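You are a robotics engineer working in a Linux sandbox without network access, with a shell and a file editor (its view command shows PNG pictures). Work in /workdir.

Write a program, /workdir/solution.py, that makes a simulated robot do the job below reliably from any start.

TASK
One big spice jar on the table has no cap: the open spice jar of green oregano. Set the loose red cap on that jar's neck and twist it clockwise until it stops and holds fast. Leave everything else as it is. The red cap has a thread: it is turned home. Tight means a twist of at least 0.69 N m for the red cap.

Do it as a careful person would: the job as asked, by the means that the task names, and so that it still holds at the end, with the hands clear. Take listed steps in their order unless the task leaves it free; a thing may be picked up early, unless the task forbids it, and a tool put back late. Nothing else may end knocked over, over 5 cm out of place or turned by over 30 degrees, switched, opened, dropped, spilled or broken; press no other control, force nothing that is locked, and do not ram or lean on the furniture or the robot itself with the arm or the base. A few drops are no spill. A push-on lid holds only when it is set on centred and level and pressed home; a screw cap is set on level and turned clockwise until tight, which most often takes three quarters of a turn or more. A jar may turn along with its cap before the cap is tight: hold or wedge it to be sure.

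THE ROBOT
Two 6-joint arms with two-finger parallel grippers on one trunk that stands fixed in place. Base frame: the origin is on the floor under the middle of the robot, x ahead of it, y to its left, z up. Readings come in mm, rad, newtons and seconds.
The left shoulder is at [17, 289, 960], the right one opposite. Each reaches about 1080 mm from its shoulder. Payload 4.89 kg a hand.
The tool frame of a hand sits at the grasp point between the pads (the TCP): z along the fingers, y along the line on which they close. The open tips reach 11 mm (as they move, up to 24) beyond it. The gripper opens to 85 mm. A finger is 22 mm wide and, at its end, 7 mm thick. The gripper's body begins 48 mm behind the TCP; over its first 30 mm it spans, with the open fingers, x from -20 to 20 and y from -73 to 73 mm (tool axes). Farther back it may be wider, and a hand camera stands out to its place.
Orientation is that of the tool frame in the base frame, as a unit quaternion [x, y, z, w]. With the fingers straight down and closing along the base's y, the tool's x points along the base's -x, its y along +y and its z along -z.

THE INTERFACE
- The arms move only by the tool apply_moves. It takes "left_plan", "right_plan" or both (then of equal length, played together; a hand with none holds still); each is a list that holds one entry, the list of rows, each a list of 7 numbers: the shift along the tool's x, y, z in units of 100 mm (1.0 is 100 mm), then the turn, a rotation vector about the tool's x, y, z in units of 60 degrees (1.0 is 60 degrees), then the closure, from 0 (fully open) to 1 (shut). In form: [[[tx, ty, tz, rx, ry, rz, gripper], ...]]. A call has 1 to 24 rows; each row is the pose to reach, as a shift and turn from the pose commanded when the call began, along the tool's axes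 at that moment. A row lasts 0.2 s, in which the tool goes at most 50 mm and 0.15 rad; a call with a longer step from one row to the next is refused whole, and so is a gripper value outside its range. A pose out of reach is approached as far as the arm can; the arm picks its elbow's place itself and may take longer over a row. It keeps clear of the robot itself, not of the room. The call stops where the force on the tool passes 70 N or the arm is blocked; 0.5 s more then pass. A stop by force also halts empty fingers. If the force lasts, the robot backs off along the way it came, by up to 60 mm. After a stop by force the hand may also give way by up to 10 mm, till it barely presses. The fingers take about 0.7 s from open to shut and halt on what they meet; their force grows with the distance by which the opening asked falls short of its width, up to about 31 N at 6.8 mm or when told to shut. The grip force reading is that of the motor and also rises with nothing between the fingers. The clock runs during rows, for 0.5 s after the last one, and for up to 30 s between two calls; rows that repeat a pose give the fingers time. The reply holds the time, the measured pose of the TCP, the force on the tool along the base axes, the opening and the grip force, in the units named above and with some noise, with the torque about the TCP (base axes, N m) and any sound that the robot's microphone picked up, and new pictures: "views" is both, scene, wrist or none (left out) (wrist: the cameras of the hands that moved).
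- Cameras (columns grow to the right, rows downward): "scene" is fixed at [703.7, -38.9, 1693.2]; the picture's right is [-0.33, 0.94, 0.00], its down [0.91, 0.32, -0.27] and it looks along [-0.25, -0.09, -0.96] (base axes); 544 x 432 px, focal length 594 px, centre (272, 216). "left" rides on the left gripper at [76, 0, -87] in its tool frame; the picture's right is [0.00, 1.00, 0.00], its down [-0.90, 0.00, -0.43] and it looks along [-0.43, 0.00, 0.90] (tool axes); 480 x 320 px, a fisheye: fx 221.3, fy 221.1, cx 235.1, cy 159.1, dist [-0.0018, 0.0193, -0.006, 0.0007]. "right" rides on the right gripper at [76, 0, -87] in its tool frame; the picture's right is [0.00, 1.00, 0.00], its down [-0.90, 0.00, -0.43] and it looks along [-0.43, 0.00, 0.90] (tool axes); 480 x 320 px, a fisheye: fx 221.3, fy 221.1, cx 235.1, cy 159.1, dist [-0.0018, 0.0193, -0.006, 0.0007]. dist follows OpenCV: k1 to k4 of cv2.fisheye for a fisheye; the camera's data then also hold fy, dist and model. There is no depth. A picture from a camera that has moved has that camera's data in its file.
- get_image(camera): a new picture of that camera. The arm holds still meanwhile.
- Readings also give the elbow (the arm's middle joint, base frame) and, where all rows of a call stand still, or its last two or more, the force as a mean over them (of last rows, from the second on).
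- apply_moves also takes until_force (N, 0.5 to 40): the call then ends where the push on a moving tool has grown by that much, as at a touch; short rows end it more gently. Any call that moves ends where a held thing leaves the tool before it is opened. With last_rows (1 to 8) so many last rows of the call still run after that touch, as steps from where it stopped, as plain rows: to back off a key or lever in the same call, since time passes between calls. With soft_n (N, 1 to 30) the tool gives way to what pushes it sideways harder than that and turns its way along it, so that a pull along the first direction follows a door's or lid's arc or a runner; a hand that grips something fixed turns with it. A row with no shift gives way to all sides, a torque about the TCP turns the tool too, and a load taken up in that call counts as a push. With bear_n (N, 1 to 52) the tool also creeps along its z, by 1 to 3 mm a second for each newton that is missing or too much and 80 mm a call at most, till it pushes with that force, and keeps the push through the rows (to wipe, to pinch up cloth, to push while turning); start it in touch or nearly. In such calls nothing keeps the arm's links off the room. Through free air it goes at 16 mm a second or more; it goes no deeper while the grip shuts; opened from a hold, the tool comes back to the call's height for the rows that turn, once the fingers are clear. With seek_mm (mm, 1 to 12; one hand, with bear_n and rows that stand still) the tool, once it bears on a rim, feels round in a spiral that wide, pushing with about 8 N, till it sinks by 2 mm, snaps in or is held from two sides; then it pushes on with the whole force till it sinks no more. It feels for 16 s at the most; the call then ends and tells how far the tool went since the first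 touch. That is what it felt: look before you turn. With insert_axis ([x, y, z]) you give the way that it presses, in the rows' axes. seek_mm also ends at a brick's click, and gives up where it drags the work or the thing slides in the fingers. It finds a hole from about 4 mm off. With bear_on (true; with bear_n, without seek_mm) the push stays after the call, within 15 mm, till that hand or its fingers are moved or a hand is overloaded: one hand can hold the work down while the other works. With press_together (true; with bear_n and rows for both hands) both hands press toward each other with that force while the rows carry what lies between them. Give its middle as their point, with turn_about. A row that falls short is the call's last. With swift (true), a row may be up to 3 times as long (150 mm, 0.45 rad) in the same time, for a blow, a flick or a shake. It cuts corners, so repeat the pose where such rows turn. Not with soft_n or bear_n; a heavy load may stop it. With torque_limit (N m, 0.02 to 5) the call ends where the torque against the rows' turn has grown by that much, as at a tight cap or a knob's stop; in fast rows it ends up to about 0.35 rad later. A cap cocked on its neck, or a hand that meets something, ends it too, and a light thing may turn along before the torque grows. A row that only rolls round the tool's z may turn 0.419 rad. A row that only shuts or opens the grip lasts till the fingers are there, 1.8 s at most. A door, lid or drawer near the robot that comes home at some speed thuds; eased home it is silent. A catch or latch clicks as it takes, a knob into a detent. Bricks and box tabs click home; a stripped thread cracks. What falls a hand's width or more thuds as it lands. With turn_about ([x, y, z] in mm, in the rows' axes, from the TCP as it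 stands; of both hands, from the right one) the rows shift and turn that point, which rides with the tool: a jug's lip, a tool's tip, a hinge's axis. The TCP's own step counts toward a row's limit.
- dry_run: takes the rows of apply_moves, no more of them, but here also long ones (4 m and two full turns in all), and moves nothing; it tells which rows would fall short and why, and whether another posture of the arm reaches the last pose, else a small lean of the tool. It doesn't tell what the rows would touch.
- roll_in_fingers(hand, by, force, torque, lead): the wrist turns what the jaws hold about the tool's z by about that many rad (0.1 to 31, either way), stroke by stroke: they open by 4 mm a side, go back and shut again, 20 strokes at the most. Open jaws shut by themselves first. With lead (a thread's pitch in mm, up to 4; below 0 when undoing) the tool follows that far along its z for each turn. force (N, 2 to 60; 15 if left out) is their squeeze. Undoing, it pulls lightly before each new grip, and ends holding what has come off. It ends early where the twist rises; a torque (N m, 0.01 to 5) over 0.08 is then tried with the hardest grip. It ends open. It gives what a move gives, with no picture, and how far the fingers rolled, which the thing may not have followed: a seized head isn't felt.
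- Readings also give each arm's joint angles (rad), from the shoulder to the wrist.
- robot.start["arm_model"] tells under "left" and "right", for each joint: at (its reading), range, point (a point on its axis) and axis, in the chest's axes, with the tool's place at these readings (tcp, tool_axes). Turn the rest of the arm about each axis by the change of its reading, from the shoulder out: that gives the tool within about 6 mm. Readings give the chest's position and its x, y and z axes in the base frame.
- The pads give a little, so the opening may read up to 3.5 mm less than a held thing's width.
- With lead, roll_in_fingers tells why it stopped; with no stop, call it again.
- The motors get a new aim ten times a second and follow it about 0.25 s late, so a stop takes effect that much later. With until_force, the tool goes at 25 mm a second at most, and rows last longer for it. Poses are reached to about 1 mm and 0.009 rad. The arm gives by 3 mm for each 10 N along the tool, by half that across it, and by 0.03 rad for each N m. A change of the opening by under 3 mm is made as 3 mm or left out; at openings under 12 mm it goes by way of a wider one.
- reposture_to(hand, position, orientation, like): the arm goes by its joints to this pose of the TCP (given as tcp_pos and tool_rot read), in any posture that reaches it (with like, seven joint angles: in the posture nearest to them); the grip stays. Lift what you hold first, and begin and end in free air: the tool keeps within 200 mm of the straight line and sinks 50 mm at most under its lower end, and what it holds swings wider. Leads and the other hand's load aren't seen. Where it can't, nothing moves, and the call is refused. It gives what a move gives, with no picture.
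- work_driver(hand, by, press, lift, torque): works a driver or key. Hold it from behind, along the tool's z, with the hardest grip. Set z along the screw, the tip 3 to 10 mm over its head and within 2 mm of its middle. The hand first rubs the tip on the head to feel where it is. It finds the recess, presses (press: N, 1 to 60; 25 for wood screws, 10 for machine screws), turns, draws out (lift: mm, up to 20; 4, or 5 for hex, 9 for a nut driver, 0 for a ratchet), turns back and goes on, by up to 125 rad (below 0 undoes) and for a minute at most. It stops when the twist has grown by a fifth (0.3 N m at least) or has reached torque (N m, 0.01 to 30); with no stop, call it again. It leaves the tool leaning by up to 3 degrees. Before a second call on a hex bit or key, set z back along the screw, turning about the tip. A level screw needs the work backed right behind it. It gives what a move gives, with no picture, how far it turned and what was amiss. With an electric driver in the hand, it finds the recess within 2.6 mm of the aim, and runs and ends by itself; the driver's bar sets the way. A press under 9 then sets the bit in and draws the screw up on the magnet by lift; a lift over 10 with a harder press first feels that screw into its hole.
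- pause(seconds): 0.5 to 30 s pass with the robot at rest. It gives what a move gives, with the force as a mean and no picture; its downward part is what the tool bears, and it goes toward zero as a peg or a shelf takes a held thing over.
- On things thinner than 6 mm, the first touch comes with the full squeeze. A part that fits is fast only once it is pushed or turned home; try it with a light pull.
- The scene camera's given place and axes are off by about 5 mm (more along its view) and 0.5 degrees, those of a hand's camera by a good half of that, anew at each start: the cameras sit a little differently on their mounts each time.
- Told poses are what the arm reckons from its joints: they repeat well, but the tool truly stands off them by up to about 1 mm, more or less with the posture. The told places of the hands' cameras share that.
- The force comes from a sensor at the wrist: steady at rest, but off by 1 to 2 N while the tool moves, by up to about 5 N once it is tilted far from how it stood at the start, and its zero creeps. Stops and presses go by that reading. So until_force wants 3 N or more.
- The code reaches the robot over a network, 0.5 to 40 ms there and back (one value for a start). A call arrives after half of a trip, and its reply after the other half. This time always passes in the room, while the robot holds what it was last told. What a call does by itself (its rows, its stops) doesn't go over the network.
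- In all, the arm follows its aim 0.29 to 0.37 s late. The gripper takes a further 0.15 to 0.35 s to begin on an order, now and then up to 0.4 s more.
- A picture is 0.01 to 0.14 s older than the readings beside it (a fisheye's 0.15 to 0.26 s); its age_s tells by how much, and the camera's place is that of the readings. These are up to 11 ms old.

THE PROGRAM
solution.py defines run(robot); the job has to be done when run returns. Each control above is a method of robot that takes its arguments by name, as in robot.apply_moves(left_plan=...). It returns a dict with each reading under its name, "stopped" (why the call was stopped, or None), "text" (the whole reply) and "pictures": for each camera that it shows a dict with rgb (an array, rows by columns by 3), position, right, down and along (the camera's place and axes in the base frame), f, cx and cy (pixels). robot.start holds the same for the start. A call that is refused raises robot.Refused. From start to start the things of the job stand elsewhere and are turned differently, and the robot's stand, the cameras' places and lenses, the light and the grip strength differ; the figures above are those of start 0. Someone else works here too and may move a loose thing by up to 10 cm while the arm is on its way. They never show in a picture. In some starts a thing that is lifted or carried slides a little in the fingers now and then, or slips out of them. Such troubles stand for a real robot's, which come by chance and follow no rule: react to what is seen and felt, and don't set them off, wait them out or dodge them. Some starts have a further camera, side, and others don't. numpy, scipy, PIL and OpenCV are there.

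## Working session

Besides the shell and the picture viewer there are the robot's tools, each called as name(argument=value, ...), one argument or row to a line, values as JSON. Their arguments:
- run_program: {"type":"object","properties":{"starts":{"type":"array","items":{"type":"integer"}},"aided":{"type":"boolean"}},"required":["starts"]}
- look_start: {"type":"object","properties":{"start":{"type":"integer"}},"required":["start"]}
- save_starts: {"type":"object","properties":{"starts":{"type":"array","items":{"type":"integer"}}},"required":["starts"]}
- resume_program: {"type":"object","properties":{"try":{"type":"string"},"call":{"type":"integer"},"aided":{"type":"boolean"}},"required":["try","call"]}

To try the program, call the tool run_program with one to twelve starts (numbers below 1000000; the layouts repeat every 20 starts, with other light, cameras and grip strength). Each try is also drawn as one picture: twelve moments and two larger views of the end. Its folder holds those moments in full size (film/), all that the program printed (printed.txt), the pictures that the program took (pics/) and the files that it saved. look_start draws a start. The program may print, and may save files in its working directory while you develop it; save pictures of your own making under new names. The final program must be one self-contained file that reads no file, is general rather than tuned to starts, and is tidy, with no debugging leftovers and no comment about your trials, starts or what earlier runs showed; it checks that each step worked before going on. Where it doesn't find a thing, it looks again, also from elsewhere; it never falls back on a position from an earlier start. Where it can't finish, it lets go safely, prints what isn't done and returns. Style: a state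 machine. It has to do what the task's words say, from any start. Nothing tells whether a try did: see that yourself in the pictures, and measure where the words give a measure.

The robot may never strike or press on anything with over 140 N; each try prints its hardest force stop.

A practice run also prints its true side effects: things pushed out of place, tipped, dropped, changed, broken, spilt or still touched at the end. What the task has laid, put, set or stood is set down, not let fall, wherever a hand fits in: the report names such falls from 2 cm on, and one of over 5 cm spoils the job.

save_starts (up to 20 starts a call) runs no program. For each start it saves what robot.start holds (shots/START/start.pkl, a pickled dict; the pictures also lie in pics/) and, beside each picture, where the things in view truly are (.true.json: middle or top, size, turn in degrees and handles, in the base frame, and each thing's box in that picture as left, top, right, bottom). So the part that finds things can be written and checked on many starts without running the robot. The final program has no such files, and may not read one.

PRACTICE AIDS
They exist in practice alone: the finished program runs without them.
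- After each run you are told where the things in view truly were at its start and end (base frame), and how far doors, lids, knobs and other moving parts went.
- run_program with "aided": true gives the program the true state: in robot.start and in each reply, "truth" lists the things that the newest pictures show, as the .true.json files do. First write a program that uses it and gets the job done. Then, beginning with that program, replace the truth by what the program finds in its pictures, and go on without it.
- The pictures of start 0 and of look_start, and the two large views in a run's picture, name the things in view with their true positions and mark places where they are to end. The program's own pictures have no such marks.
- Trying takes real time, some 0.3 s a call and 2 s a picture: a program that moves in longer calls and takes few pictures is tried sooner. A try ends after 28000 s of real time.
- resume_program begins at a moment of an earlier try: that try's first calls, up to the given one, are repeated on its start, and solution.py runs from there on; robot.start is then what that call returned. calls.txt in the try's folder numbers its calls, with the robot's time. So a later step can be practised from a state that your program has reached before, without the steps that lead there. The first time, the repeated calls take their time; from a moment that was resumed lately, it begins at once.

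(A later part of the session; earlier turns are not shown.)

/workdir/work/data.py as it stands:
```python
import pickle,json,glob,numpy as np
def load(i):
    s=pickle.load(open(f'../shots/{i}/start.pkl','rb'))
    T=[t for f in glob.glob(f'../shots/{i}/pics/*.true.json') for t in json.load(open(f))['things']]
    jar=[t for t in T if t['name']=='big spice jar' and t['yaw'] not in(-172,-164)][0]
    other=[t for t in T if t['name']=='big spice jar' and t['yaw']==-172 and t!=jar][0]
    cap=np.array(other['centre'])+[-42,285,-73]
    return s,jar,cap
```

View /workdir/work/a.png

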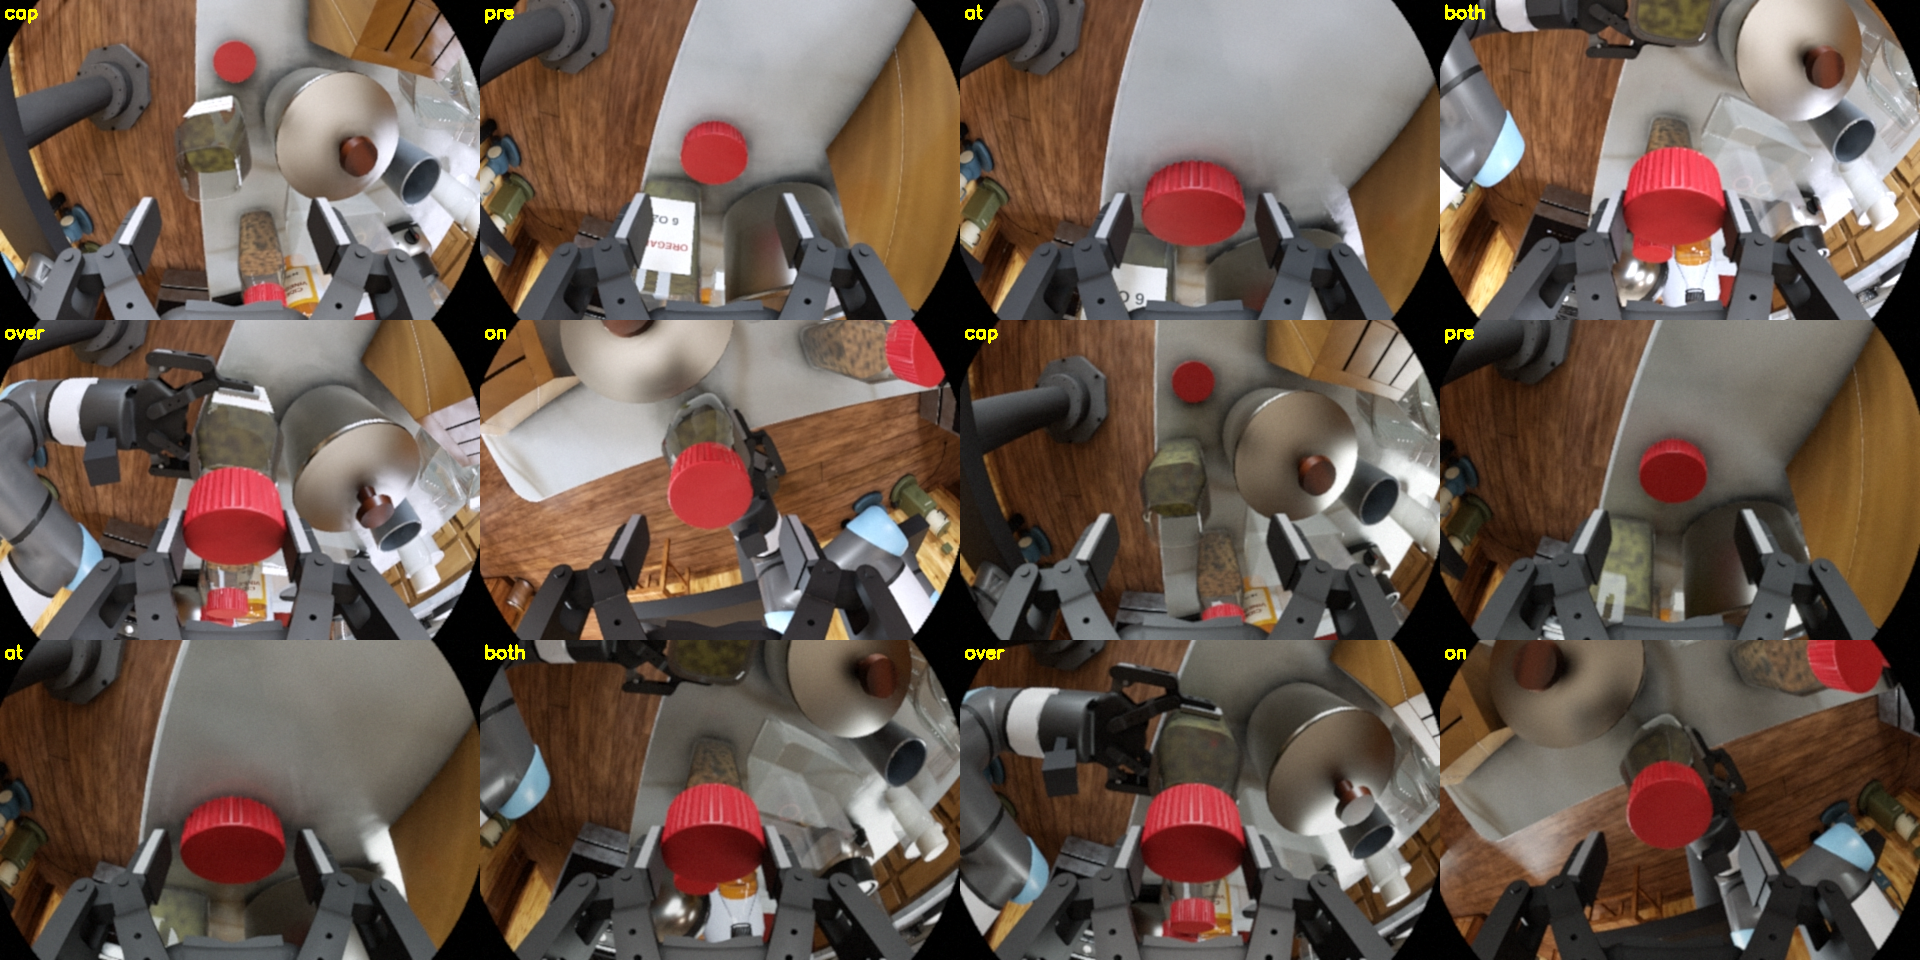

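View /workdir/work/b.png

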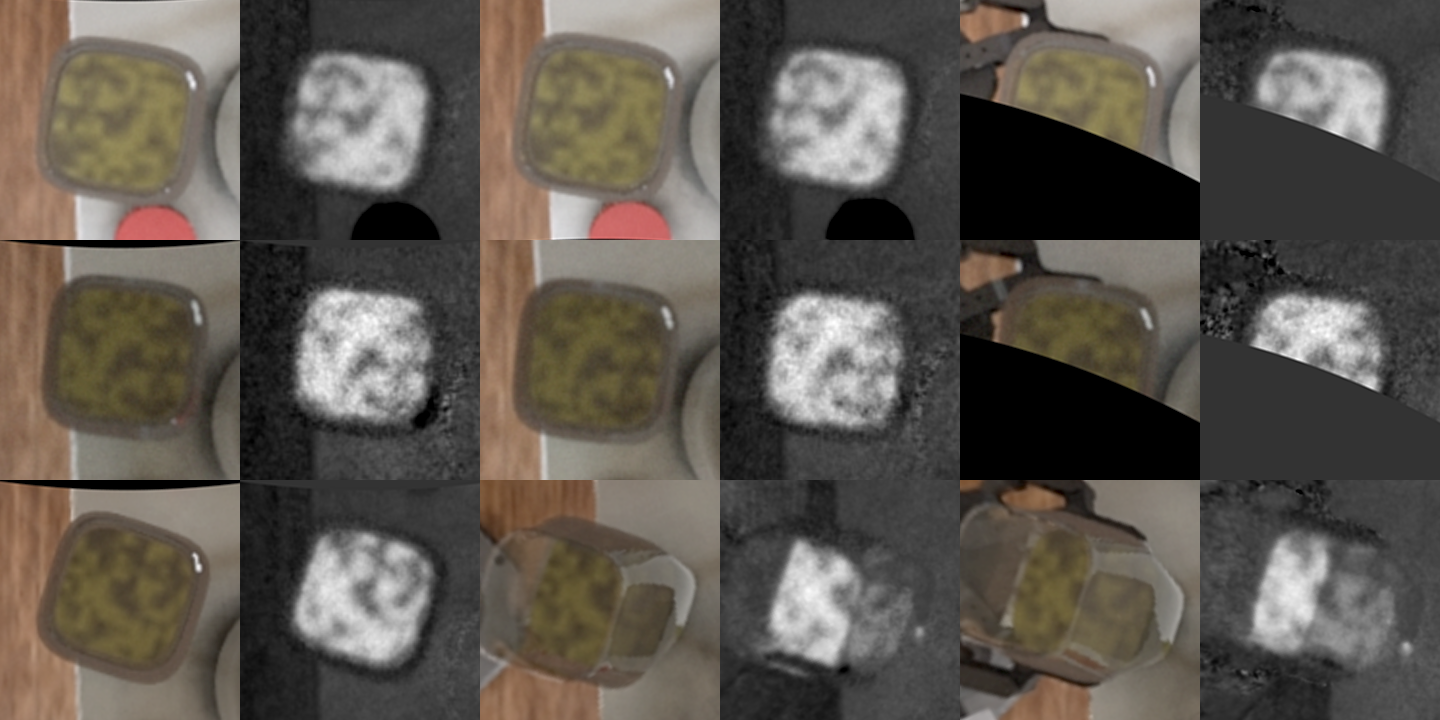

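```bash
cd /workdir/work && cat > vis.py <<'E'
import cv2
import numpy as np
from scipy.optimize import least_squares
from scipy.spatial.transform import Rotation

# Sizes of the things, in mm.
CAP_RADIUS = 28.0
CAP_HEIGHT = 19.0
JAR_HALF_WIDTH = 36.0
JAR_HEIGHT = 165.0
HERB_HALF_WIDTH = 33.5
HERB_CORNER_RADIUS = 18.0
HERB_HEIGHT = 97.0

UP = np.array([0.0, 0.0, 1.0])


# ---------------------------------------------------------------- vision

class View:
    """A picture with its camera model and its white-balanced colour fields."""

    def __init__(self, picture, shift=(0.0, 0.0, 0.0)):
        self.origin = np.asarray(picture["position"], float) + shift
        self.axes = np.array([picture[k] for k in ("right", "down", "along")], float)
        self.focal = np.array([picture["f"], picture.get("fy", picture["f"])])
        self.middle = np.array([picture["cx"], picture["cy"]])
        self.angles = np.linspace(0.0, 1.5, 1500)
        if picture.get("model") == "fisheye":
            self.radii = self.angles * np.polyval([*picture["dist"][::-1], 1.0], self.angles ** 2)
        else:
            self.radii = np.tan(self.angles)
        rgb = white_balanced(picture["rgb"])
        r, g, b = cv2.split(cv2.GaussianBlur(rgb, (0, 0), 0.7))
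        self.red = r - g - np.abs(g - b)
        self.redness = np.log(r / g) - np.abs(np.log(g / b))
        self.yellowness = np.log(g / b) - np.log(r / g)
        r, g, b = cv2.split(cv2.GaussianBlur(rgb, (0, 0), 2.5))
        self.oliveness = (np.log(g / b) - 3.0 * np.abs(np.log(r / g) - 0.05)) * (g > 20)

    def project(self, points):
        local = (points - self.origin) @ self.axes.T
        off_axis = np.maximum(np.linalg.norm(local[..., :2], axis=-1), 1e-9)
        radius = np.interp(np.arctan2(off_axis, local[..., 2]), self.angles, self.radii)
        return self.middle + self.focal * local[..., :2] * (radius / off_axis)[..., None]

    def rays(self, pixels):
        flat = (pixels - self.middle) / self.focal
        radius = np.maximum(np.linalg.norm(flat, axis=-1, keepdims=True), 1e-9)
        angle = np.interp(radius, self.radii, self.angles)
        return np.concatenate([flat / radius * np.sin(angle), np.cos(angle)], -1) @ self.axes


def white_balanced(rgb):
    """Scales the channels so that the commonest nearly grey colour becomes grey."""
    rgb = rgb.astype(np.float32) + 4.0
    r, g, b = cv2.split(np.log(cv2.GaussianBlur(rgb, (0, 0), 1.0)))
    brightness = rgb.max(axis=2)
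    weight = brightness * (brightness < 250) * np.exp(-((r - g) ** 2 + (g - b) ** 2) / 0.1)
    bins = np.linspace(-0.505, 0.505, 102)
    counts = np.histogram2d((r - g).ravel(), (g - b).ravel(), [bins, bins], weights=weight.ravel())[0]
    i, j = np.unravel_index(cv2.GaussianBlur(counts, (0, 0), 2.0).argmax(), counts.shape)
    return rgb * np.exp([-bins[i] - 0.005, 0.0, bins[j] + 0.005]).astype(np.float32)


def sample(field, pixels):
    return cv2.remap(field, pixels.astype(np.float32), None, cv2.INTER_LINEAR)


def fit_outline(view, shape, guess, spread, passes):
    """Fits the silhouette of a convex shape to the steepest falls of a colour field.

    shape maps parameters to points in space; guess and spread are their prior. Each pass names
    a field and how many pixels to search. Returns the parameters and the share of the outline found.
    """
    guess, spread = np.asarray(guess, float), np.asarray(spread, float)
    params = guess
    for field, reach in passes:
        pixels = view.project(shape(params))
        hull = cv2.convexHull(pixels.astype(np.float32), returnPoints=False).ravel()
        outline = pixels[hull]
        normals = (np.roll(outline, -1, 0) - np.roll(outline, 1, 0))[:, ::-1] * [1, -1]
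        normals /= np.maximum(np.linalg.norm(normals, axis=1, keepdims=True), 1e-9)
        normals *= np.sign(np.sum(normals * (outline - outline.mean(0))))
        steps = np.arange(-reach - 1.0, reach + 1.01, 0.25)
        profile = sample(field, outline[:, None] + steps[:, None] * normals[:, None])
        fall = profile[:, :-8] - profile[:, 8:]
        best, strength = fall.argmax(axis=1), fall.max(axis=1)
        found = (strength > max(0.3 * np.median(strength), 1e-3)) & (best > 0) & (best < fall.shape[1] - 1)
        if found.sum() < 10:
            return params, 0.0
        edges = outline + steps[4 + best, None] * normals

        def misfit(p):
            gaps = np.sum((view.project(shape(p)[hull]) - edges) * normals, axis=1)
            return np.concatenate([gaps[found], 0.5 * (p - guess) / spread])

        result = least_squares(misfit, params, loss="soft_l1", f_scale=0.15 * reach, x_scale=spread)
        params = result.x
    return params, np.sum(np.abs(result.fun[:found.sum()]) < 1.2) / len(hull)


def cap_points(centre, rotation=Rotation.identity()):
    angle = np.linspace(0, 2 * np.pi, 60, endpoint=False)
    rim = CAP_RADIUS * np.column_stack([np.cos(angle), np.sin(angle), 0 * angle])
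    return centre + rotation.apply(np.vstack([rim + UP * CAP_HEIGHT / 2, rim - UP * CAP_HEIGHT / 2]))


def cap_passes(view, reach):
    return [(view.redness, reach), (view.redness, 3), (view.red, 2), (view.red, 2)]


def find_caps(view):
    """The centres of the level red caps in a view; their distance follows from their size."""
    mask = cv2.morphologyEx(np.uint8(view.redness > 0.5), cv2.MORPH_OPEN, np.ones((3, 3)))
    caps = []
    for contour in cv2.findContours(mask, cv2.RETR_EXTERNAL, cv2.CHAIN_APPROX_NONE)[0]:
        if cv2.contourArea(contour) < 120:
            continue
        rays = view.rays(contour[:, 0].astype(float))
        ray = rays.mean(0) / np.linalg.norm(rays.mean(0))
        seen_area = np.pi * np.mean(np.sum((rays - ray) ** 2, axis=1))
        true_area = CAP_RADIUS * (np.pi * CAP_RADIUS * abs(ray[2]) + 2 * CAP_HEIGHT * np.hypot(*ray[:2]))
        guess = view.origin + ray * np.sqrt(true_area / seen_area)
        centre, share = fit_outline(view, cap_points, guess, [100] * 3, cap_passes(view, 5))
        if share > 0.75:
            caps.append(centre)
    return caps


def find_herb(views, height):
    """Places at this height that look olive green in the views, the likeliest first."""
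    x, y = np.meshgrid(np.arange(400, 1000, 5.0), np.arange(-600, 600, 5.0))
    plane = np.dstack([x, y, np.full_like(x, height)])
    score = 0.0
    for view in views:
        olive = np.clip(sample(view.oliveness, view.project(plane)), 0.0, 0.6)
        score = score + cv2.GaussianBlur(olive, (0, 0), 2.5) - cv2.GaussianBlur(olive, (0, 0), 10)
    peaks = (score == cv2.dilate(score, np.ones((15, 15)))) & (score > 0.06)
    return list(plane[peaks][np.argsort(-score[peaks])]), np.sort(score[peaks])[::-1]


def herb_points(x, y, z, yaw, half_width):
    angle = np.linspace(0, 2 * np.pi, 96, endpoint=False)
    unit = np.column_stack([np.cos(angle), np.sin(angle), 0 * angle])
    radius = half_width / np.sum(np.abs(unit) ** HERB_POWER, axis=1) ** (1 / HERB_POWER)
    return [x, y, z] + Rotation.from_euler("z", yaw).apply(unit * radius[:, None])

HERB_POWER=4.0

def measure_herb(view, near):
    """The centre and yaw of the square top of the oregano, seen from straight above, or None."""
    def shape(p):
        return herb_points(p[0], p[1], near[2], p[2], p[3])

    passes = [(view.yellowness, reach) for reach in (10, 6, 3, 3)]
    fits = [fit_outline(view, shape, [*near[:2], yaw, HERB_HALF_WIDTH], [20, 20, 1, 3], passes)
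            for yaw in (-np.pi / 8, np.pi / 8)]
    (x, y, yaw, half_width), share = max(fits, key=lambda fit: fit[1])
    return np.array([x, y, near[2]]), yaw, half_width, share
E
cat > t1.py <<'E'
from data import *; from vis import *
import time
np.set_printoptions(precision=1,suppress=True)
E=[];JE=[]
t=time.time()
for i in range(60):
    s,j,c=load(i)
    V={n:View(p) for n,p in s['pictures'].items()}
    caps=[(n,x) for n,v in V.items() for x in find_caps(v)]
    for n,x in caps:
        d=min([(np.linalg.norm((x-q)),k,x-q) for k,q in enumerate((c,c+[42,-285,166],c+[50,-365,166]))],key=lambda t:t[0])
        if d[0]>45: print(i,n,'odd cap',x,d[1:])
        elif d[1]==0: E.append((n,d[2]))
    if not any(n=='scene' and np.linalg.norm(x-c)<45 for n,x in caps): print(i,'no cap in scene')
    P,S=find_herb(V.values(),857)
    e=P[0][:2]-j['centre'][:2]; JE.append([*e,S[0],S[1] if len(S)>1 else 0])
    P,S=find_herb([V['scene']],857)
    if not len(P) or np.linalg.norm(P[0][:2]-j['centre'][:2])>25: print(i,'scene only fails',P[:2],S[:3])
print(time.time()-t)
for n in('scene','left','right','side'):
    e=np.array([x for m,x in E if m==n]); 
    if len(e): print(n,len(e),e.mean(0),e.std(0),np.abs(e).max(0))
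np.set_printoptions(precision=2);JE=np.array(JE);print(JE.min(0),JE.mean(0),JE.max(0),(JE[:,2]/(JE[:,3]+1e-3)).min())
E
python3 t1.py
cat > t2.py <<'E'
from vis import *; import pickle,glob
np.set_printoptions(precision=1,suppress=True)
for f in sorted(glob.glob('../runs/010*/log.pkl')):
    for e in pickle.load(open(f,'rb')):
        v=View(e['pic'])
        j=max([t for t in e['truth'] if t['name']=='big spice jar'],key=lambda t:t['centre'][1])
        c=[t for t in e['truth'] if t['name']=='red cap' and t['centre'][1]>j['centre'][1]-100]
        if e['tag']=='jar':
            p,yaw,hw,sh=measure_herb(v,np.array([*j['centre'][:2],857])+[4,-3,0])
            print(f[12:20],'jar',p[:2]-j['centre'][:2],round((np.degrees(yaw)-j['yaw']+45)%90-45,1),round(hw,1),round(sh,2),'off',v.origin[:2]-j['centre'][:2])
        elif c and e['cam']=='left':
            print(f[12:20],e['tag'],[x-c[0]['centre'] for x in find_caps(v) if np.linalg.norm(x-c[0]['centre'])<50])
E
python3 t2.py
```

```text
0 right odd cap [690.4 111.6 692.4] (0, array([ 40.4,  61.6, -76.6]))
2 right odd cap [725.9 178.5 720.3] (0, array([ 25.9,  28.5, -48.7]))
3 scene odd cap [643.9 114.6 719.7] (0, array([ -6.1,  14.6, -49.3]))
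3 right odd cap [675.7 183.2 685. ] (0, array([ 25.7,  83.2, -84. ]))
3 side odd cap [664.5 102.9 721.3] (0, array([ 14.5,   2.9, -47.7]))
3 no cap in scene
4 scene odd cap [697.7 108.7 713.6] (0, array([ -2.3,   8.7, -55.4]))
4 no cap in scene
5 right odd cap [700.4 240.4 656.1] (0, array([  50.4,   90.4, -112.9]))
6 scene odd cap [646.6 166.2 717.4] (0, array([ -3.4,  16.2, -51.6]))
6 right odd cap [675.8 204.  707.9] (0, array([ 25.8,  54. , -61.1]))
6 no cap in scene
7 right odd cap [741.3 140.6 705.2] (0, array([ 41.3,  40.6, -63.8]))
8 right odd cap [665.6 216.1 678. ] (0, array([ 15.6, 116.1, -91. ]))
9 right odd cap [668.5 174.2 690.5] (0, array([ 18.5,  74.2, -78.5]))
10 right odd cap [655.7 198.2 691.1] (0, array([  5.7,  98.2, -77.9]))
11 right odd cap [681.3 213.2 590.2] (0, array([  31.3,  163.2, -178.8]))
12 scene odd cap [703.5 150.2 723.3] (0, array([  3.5,   0.2, -45.7]))
12 right odd cap [765.7 236.3 647.9] (0, array([  65.7,   86.3, -121.1]))
12 no cap in scene
13 scene odd cap [691.   66.9 728.3] (0, array([ -9. ,  16.9, -40.7]))
13 right odd cap [723.2  85.1 714.2] (0, array([ 23.2,  35.1, -54.8]))
13 no cap in scene
14 right odd cap [856.8 233.8 542.6] (0, array([ 156.8,  183.8, -226.4]))
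15 right odd cap [683.2 154.  699.8] (0, array([ 33.2,  54. , -69.2]))
21 right odd cap [684.2 143.1 691.2] (0, array([ 34.2,  43.1, -77.8]))
23 right odd cap [680.9 141.2 704.2] (0, array([ 30.9,  41.2, -64.8]))
24 scene odd cap [ 760.4 -239.9  972.1] (2, array([10.4, 25.1, 37.1]))
24 right odd cap [790.8 220.8 601.9] (0, array([  90.8,  120.8, -167.1]))
27 right odd cap [730.2 179.5 693.3] (0, array([ 30.2,  79.5, -75.7]))
28 right odd cap [677.2 153.6 697.7] (0, array([ 27.2,  53.6, -71.3]))
29 right odd cap [673.7 163.3 697.6] (0, array([ 23.7,  63.3, -71.4]))
30 right odd cap [675.6 162.6 700.8] (0, array([ 25.6,  62.6, -68.2]))
31 right odd cap [680.   99.  701.8] (0, array([ 30. ,  49. , -67.2]))
32 side odd cap [673.5 181.3 657.5] (0, array([ -26.5,   31.3, -111.5]))
35 scene odd cap [639.  132.3 713.1] (0, array([-11. ,  32.3, -55.9]))
35 right odd cap [669.1 172.2 712.3] (0, array([ 19.1,  72.2, -56.7]))
35 no cap in scene
36 scene odd cap [642.2 149.3 718.8] (0, array([ -7.8,  -0.7, -50.2]))
36 right odd cap [667.8 204.7 712.5] (0, array([ 17.8,  54.7, -56.5]))
36 side odd cap [668.  166.2 709.8] (0, array([ 18. ,  16.2, -59.2]))
36 no cap in scene
37 right odd cap [700.7 106.2 689.1] (0, array([ 50.7,  56.2, -79.9]))
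38 right odd cap [681.  142.5 692.7] (0, array([ 31. ,  42.5, -76.3]))
40 scene odd cap [644.2  55.1 710.2] (0, array([ -5.8,   5.1, -58.8]))
40 right odd cap [662.8 106.1 703.1] (0, array([ 12.8,  56.1, -65.9]))
40 no cap in scene
41 right odd cap [667.  154.6 705.3] (0, array([ 17. ,  54.6, -63.7]))
42 right odd cap [738.1 198.  702. ] (0, array([ 38.1,  48. , -67. ]))
43 right odd cap [688.1 159.  688.6] (0, array([ 38.1,  59. , -80.4]))
45 right odd cap [689.7 210.8 683.9] (0, array([ 39.7,  60.8, -85.1]))
46 right odd cap [676.7 201.7 704.9] (0, array([ 26.7,  51.7, -64.1]))
47 right odd cap [737.8 143.6 701. ] (0, array([ 37.8,  43.6, -68. ]))
48 right odd cap [689.3 163.7 686.5] (0, array([ 39.3,  63.7, -82.5]))
49 side odd cap [676.6 143.3 661.2] (0, array([  26.6,   43.3, -107.8]))
50 scene odd cap [668.2 112.1 713.7] (0, array([ 18.2,  12.1, -55.3]))
50 right odd cap [677.9 148.7 693.3] (0, array([ 27.9,  48.7, -75.7]))
50 no cap in scene
52 right odd cap [750.1 208.7 683.4] (0, array([ 50.1,  58.7, -85.6]))
53 scene only fails [array([ 670., -105.,  857.])] [0.3]
54 right odd cap [772.  139.6 625.8] (0, array([  72. ,   89.6, -143.2]))
55 scene odd cap [656.6 107.1 721.9] (0, array([  6.6,   7.1, -47.1]))
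55 right odd cap [670.7 159.2 697. ] (0, array([ 20.7,  59.2, -72. ]))
55 no cap in scene
56 scene only fails [array([625.,  -5., 857.])] [0.2]
57 scene odd cap [ 702.6 -288.9  975.9] (2, array([ 2.6, 26.1, 40.9]))
57 right odd cap [696.  100.8 688.9] (0, array([ 46. ,  50.8, -80.1]))
57 side odd cap [658.8  72.  704.6] (0, array([  8.8,  22. , -64.4]))
11.583711385726929
scene 50 [ -1.4   0.7 -17.3] [ 6.4  6.8 11.5] [17.9 15.9 43.1]
left 60 [  4.1  -4.  -10.6] [4.5 2.8 6.3] [20.  10.9 34.6]
right 1 [ 12.1  15.2 -16.9] [0. 0. 0.] [12.1 15.2 16.9]
side 1 [ 13.8   2.7 -40.2] [0. 0. 0.] [13.8  2.7 40.2]
[-14.   -20.     0.29   0.  ] [-3.68 -3.27  0.51  0.06] [14.   19.    0.98  0.23] 2.365322151306487
start19/ jar [-0.8  0.1] -1.8 31.6 0.76 off [3.5 3. ]
start19/ jar [-1.7 -1.7] -0.8 31.6 0.82 off [ 0.8 -1.8]
start19/ cap [array([-1.4, -0.9,  1.9])]
start19/ pre [array([-1. , -1.7,  1.9])]
start19/ at [array([-0.8, -1.5,  2.2])]
start19/ both []
start19/ over []
start19/ on [array([ 3.3, -0.2,  5.7])]
start51/ jar [ 1.7 -1.8] -0.5 31.7 0.65 off [0.  7.1]
start51/ jar [-2.7  0.4] -1.2 31.4 0.67 off [-1.   3.8]
start51/ cap [array([-3.3,  0.6,  1.9])]
start51/ pre [array([-2.5, -0.2,  1.2])]
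start51/ at [array([-1.6,  0.8,  1.8])]
start51/ both []
start51/ over []
start51/ on [array([ 5.9, -0.2,  6.1])]
start7/l jar [ 1.3 -2.8] -0.3 30.0 0.89 off [0.9 6.3]
start7/l jar [1.3 0.9] 0.1 32.4 0.64 off [69.4 -4. ]
start7/l cap []
start7/l pre []
start7/l at []
start7/l both []
start7/l over [array([ -4.9,  13.7, -32.9])]
start7/l on []
```

```bash
cd /workdir/work; ls -la; cat lib.py; cat e7.py
```

```text
total 14724
drwxr-xr-x 2 agent agent    4096 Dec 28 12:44 .
drwxr-xr-x 7 agent agent    4096 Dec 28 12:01 ..
-rw-r--r-- 1 agent agent 2956851 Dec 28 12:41 a.png
-rw-r--r-- 1 agent agent 1107522 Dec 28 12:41 b.png
-rw-r--r-- 1 agent agent     629 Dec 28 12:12 cam.py
-rw-r--r-- 1 agent agent     450 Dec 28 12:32 data.py
-rw-r--r-- 1 agent agent    1144 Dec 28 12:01 e1.py
-rw-r--r-- 1 agent agent    1771 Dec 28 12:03 e2.py
-rw-r--r-- 1 agent agent     904 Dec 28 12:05 e3.py
-rw-r--r-- 1 agent agent     440 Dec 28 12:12 e4.py
-rw-r--r-- 1 agent agent    1606 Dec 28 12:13 e5.py
-rw-r--r-- 1 agent agent    2120 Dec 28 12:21 e6.py
-rw-r--r-- 1 agent agent    4202 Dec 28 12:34 e7.py
-rw-r--r-- 1 agent agent    1978 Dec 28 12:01 lib.py
-rw-r--r-- 1 agent agent     613 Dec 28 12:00 mont.py
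-rw-r--r-- 1 agent agent     533 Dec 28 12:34 per0.py
-rw-r--r-- 1 agent agent 3133395 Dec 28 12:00 scene0.png
-rw-r--r-- 1 agent agent 1135223 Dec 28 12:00 scene18.png
-rw-r--r-- 1 agent agent 3229775 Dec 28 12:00 scene9.png
-rw-r--r-- 1 agent agent    1146 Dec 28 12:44 t1.py
-rw-r--r-- 1 agent agent     819 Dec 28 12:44 t2.py
-rw-r--r-- 1 agent agent    7555 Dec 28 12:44 vis.py
-rw-r--r-- 1 agent agent 3426888 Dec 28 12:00 w.png
import numpy as np, cv2, pickle
from scipy.spatial.transform import Rotation as Rot
def down(yaw):
    return Rot.from_euler('z',yaw)*Rot.from_quat([0,1,0,0])
def level(yaw,pitch=0.0,up=True):
    z=np.array([np.cos(yaw)*np.cos(pitch),np.sin(yaw)*np.cos(pitch),-np.sin(pitch)])
    y=np.array([np.sin(yaw),-np.cos(yaw),0.0])*(1 if up else -1)
    return Rot.from_matrix(np.column_stack([np.cross(y,z),y,z]))
class Bot:
    def __init__(s,robot):
        s.r=robot; s.last=robot.start; s.grip={'left':0.0,'right':0.0}; s.log=[]
    def pose(s,h):
        return np.array(s.last[h+'_tcp_pos'],float),Rot.from_quat(s.last[h+'_tool_rot'])
    def call(s,name,**k):
        s.last=getattr(s.r,name)(**k); return s.last
    def go(s,h,p,R=None,grip=None,step=40,hold=1,**k):
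        if grip is not None: s.grip[h]=grip
        p=np.array(p,float)
        while True:
            p0,R0=s.pose(h); R1=R0 if R is None else R
            d=R0.inv().apply(p-p0); w=(R0.inv()*R1).as_rotvec()
            n=int(max(1,np.ceil(np.linalg.norm(d)/step),np.ceil(np.linalg.norm(w)/0.14)))
            m=min(n,24-hold)
            rows=[list(d*(i/n)/100)+list(w*(i/n)/(np.pi/3))+[s.grip[h]] for i in range(1,m+1)]
            rows+=[rows[-1]]*hold
            r=s.call('apply_moves',**{h+'_plan':[rows]},**k)
            if r['stopped']: print('STOP',r['stopped'])
            if m==n or r['stopped']: return r
    def pic(s,c,tag=None):
        r=s.r.get_image(camera=c); p=r['pictures'][c]
        s.log.append(dict(tag=tag,cam=c,pic=p,state={k:v for k,v in s.last.items() if k.startswith(('left_','right_'))},truth=r.get('truth')))
        return p
    def save(s): pickle.dump(s.log,open('log.pkl','wb'))
    def show(s,tag):
        r=s.last
        print(tag,'t',r['clock'],'stop',r['stopped'])
        for h in('left','right'):
            print('   ',h,r[h+'_tcp_pos'],'F',r[h+'_contact_force'],'T',r[h+'_wrist_torque'],'w',r[h+'_grip_width'],r[h+'_finger_force'],'q',r[h+'_joint angles'])
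def lean(az,tilt):
    return Rot.from_rotvec(tilt*np.array([-np.sin(az),np.cos(az),0]))*down(az+np.pi)
CAM=np.array([76,0,-87.])
def run(robot):
    b=Bot(robot); out=open('notes.txt','w'); rng=np.random.default_rng(int(abs(robot.start['left_tcp_pos'][0])*10))
    T=robot.start['truth']
    C0=np.array([t for t in T if t['name']=='big spice jar' and t['yaw']==-172][0]['centre'])+[-42,285,-73]
    def things():
        T=b.last['truth']
        jars=[t for t in T if t['name']=='big spice jar' and t['centre'][1]>C0[1]-250]; caps=[t for t in T if t['name']=='red cap' and t['centre'][1]>C0[1]-250]
        return (jars[0] if jars else None),(caps[0] if caps else None)
    def note(tag):
        j,c=things(); p,R=b.pose('left'); r=b.last
        print(tag,r['clock'],'jar',j and (j['centre'],j['yaw']),'cap',c and (c['centre'],c['tilt'],c['yaw']),p,r['left_grip_width'],r['left_finger_force'],'Fz',r['left_contact_force'][2],'T',r['left_wrist_torque'][2],r['right_wrist_torque'][2],'q6',r['left_joint angles'][6],(r['stopped'] or '')[:40],[l for l in r['text'].split('\n') if 'sound' in l or 'heard' in l],file=out,flush=True)
    def look(h,P,R,tag):
        b.go(h,P-R.apply(CAM),R,hold=2); b.pic(h,tag); note(tag)
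    note('start')
    j,c=things(); J=np.array(j['centre']); C=np.array(c['centre']) if c else C0
    yaw=np.radians((j['yaw']+45)%90-45); Rr=level(yaw); a=np.array([np.cos(yaw),np.sin(yaw),0])
    b.go('right',[450,-300,1150],down(0))
    b.call('reposture_to',hand='right',position=[450,-300,1100],orientation=list(level(0).as_quat()),like=[0.1,-0.26,0,2.43,0.61,-1.5,0])
    for y in (90,-90):
        look('left',np.array([J[0],J[1],1080])+[*rng.normal(0,3,2),0],down(np.radians(y)),'jar')
    j,c=things(); C=np.array(c['centre']) if c else C0
    look('left',np.array([C[0],C[1],1080]),down(np.radians(-90)),'cap')
    j,c=things(); C=np.array(c['centre']) if c else C0
    R=lean(np.radians(110),np.radians(15)); z=R.apply([0,0,1])
    b.go('left',C-90*z,R,grip=0.15,hold=2); b.pic('left','pre'); note('pre')
    j,c=things(); C=np.array(c['centre']) if c else C0
    b.go('left',C-5*z,R,until_force=5,step=10); note('table')
    p=b.pose('left')[0]
    b.go('left',p-6*z,R); b.pic('left','at')
    b.go('left',p-6*z,R,grip=1.0,hold=3); note('grip')
    b.go('left',p+[0,0,200],R); note('lift')
    j,c=things(); J=np.array(j['centre'])
    b.go('right',J-130*a+[0,0,150],Rr)
    b.go('right',J-130*a+[0,0,-15],Rr); b.pic('right','side')
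    b.go('right',J+[0,0,-15],Rr,step=20)
    b.go('right',J+[0,0,-15],Rr,grip=1.0,hold=3); note('held')
    j,c=things(); J=np.array(j['centre'])
    P=np.array([J[0],J[1],1080]); look('left',P,R,'both')
    j,c=things(); p,R=b.pose('left'); off=p-c['centre']
    b.go('left',np.array([J[0],J[1],950])+off,R,hold=2); b.pic('left','over'); note('over')
    b.go('left',np.array([J[0],J[1],925])+off,R,until_force=4,step=2); note('touch')
    ax=R.inv().apply([0,0,-1]); piv=list(R.inv().apply(-off))
    rows=[[0,0,0,*(ax*0.1*i/(np.pi/3)),1.0] for i in [0,0,0]+list(range(1,11))+[10,10]]
    b.call('apply_moves',left_plan=[rows],bear_n=6,torque_limit=0.4,turn_about=piv); note('start')
    p,R=b.pose('left'); b.go('left',p+[0,0,4],R,until_force=5,step=1); note('pull')
    p,R=b.pose('left'); b.go('left',p,R,grip=0.1,hold=3); b.go('left',p+[0,0,40],R)
    R=down(np.radians(110)); b.go('left',[J[0],J[1],985],R,hold=2); b.pic('left','on'); note('on')
    b.go('left',[J[0],J[1],951],R); b.go('left',[J[0],J[1],951],R,grip=1.0,hold=3); note('regrip')
    for k in range(5):
        rows=[[0,0,0.04*0.05*i/6.28,0,0,0.05*i/(np.pi/3),1.0] for i in range(1,25)]
        r=b.call('apply_moves',left_plan=[rows],torque_limit=0.25); note('turn')
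        if r['stopped']: break
    for k in range(25):
        r=b.call('apply_moves',left_plan=[[[0,0,0,0,0,0.012/(np.pi/3),1.0]]*2]); note('step')
        if r['left_wrist_torque'][2]>0.95: break
    b.call('pause',seconds=1); note('pause')
    p,R=b.pose('left'); b.go('left',p,R,grip=0.1,hold=3); note('open'); b.go('left',p,R,grip=1.0,hold=3); note('regrip')
    for k in range(14):
        r=b.call('apply_moves',left_plan=[[[0,0,0,0,0,-0.01/(np.pi/3),1.0]]*2]); note('undo')
    b.save()
```

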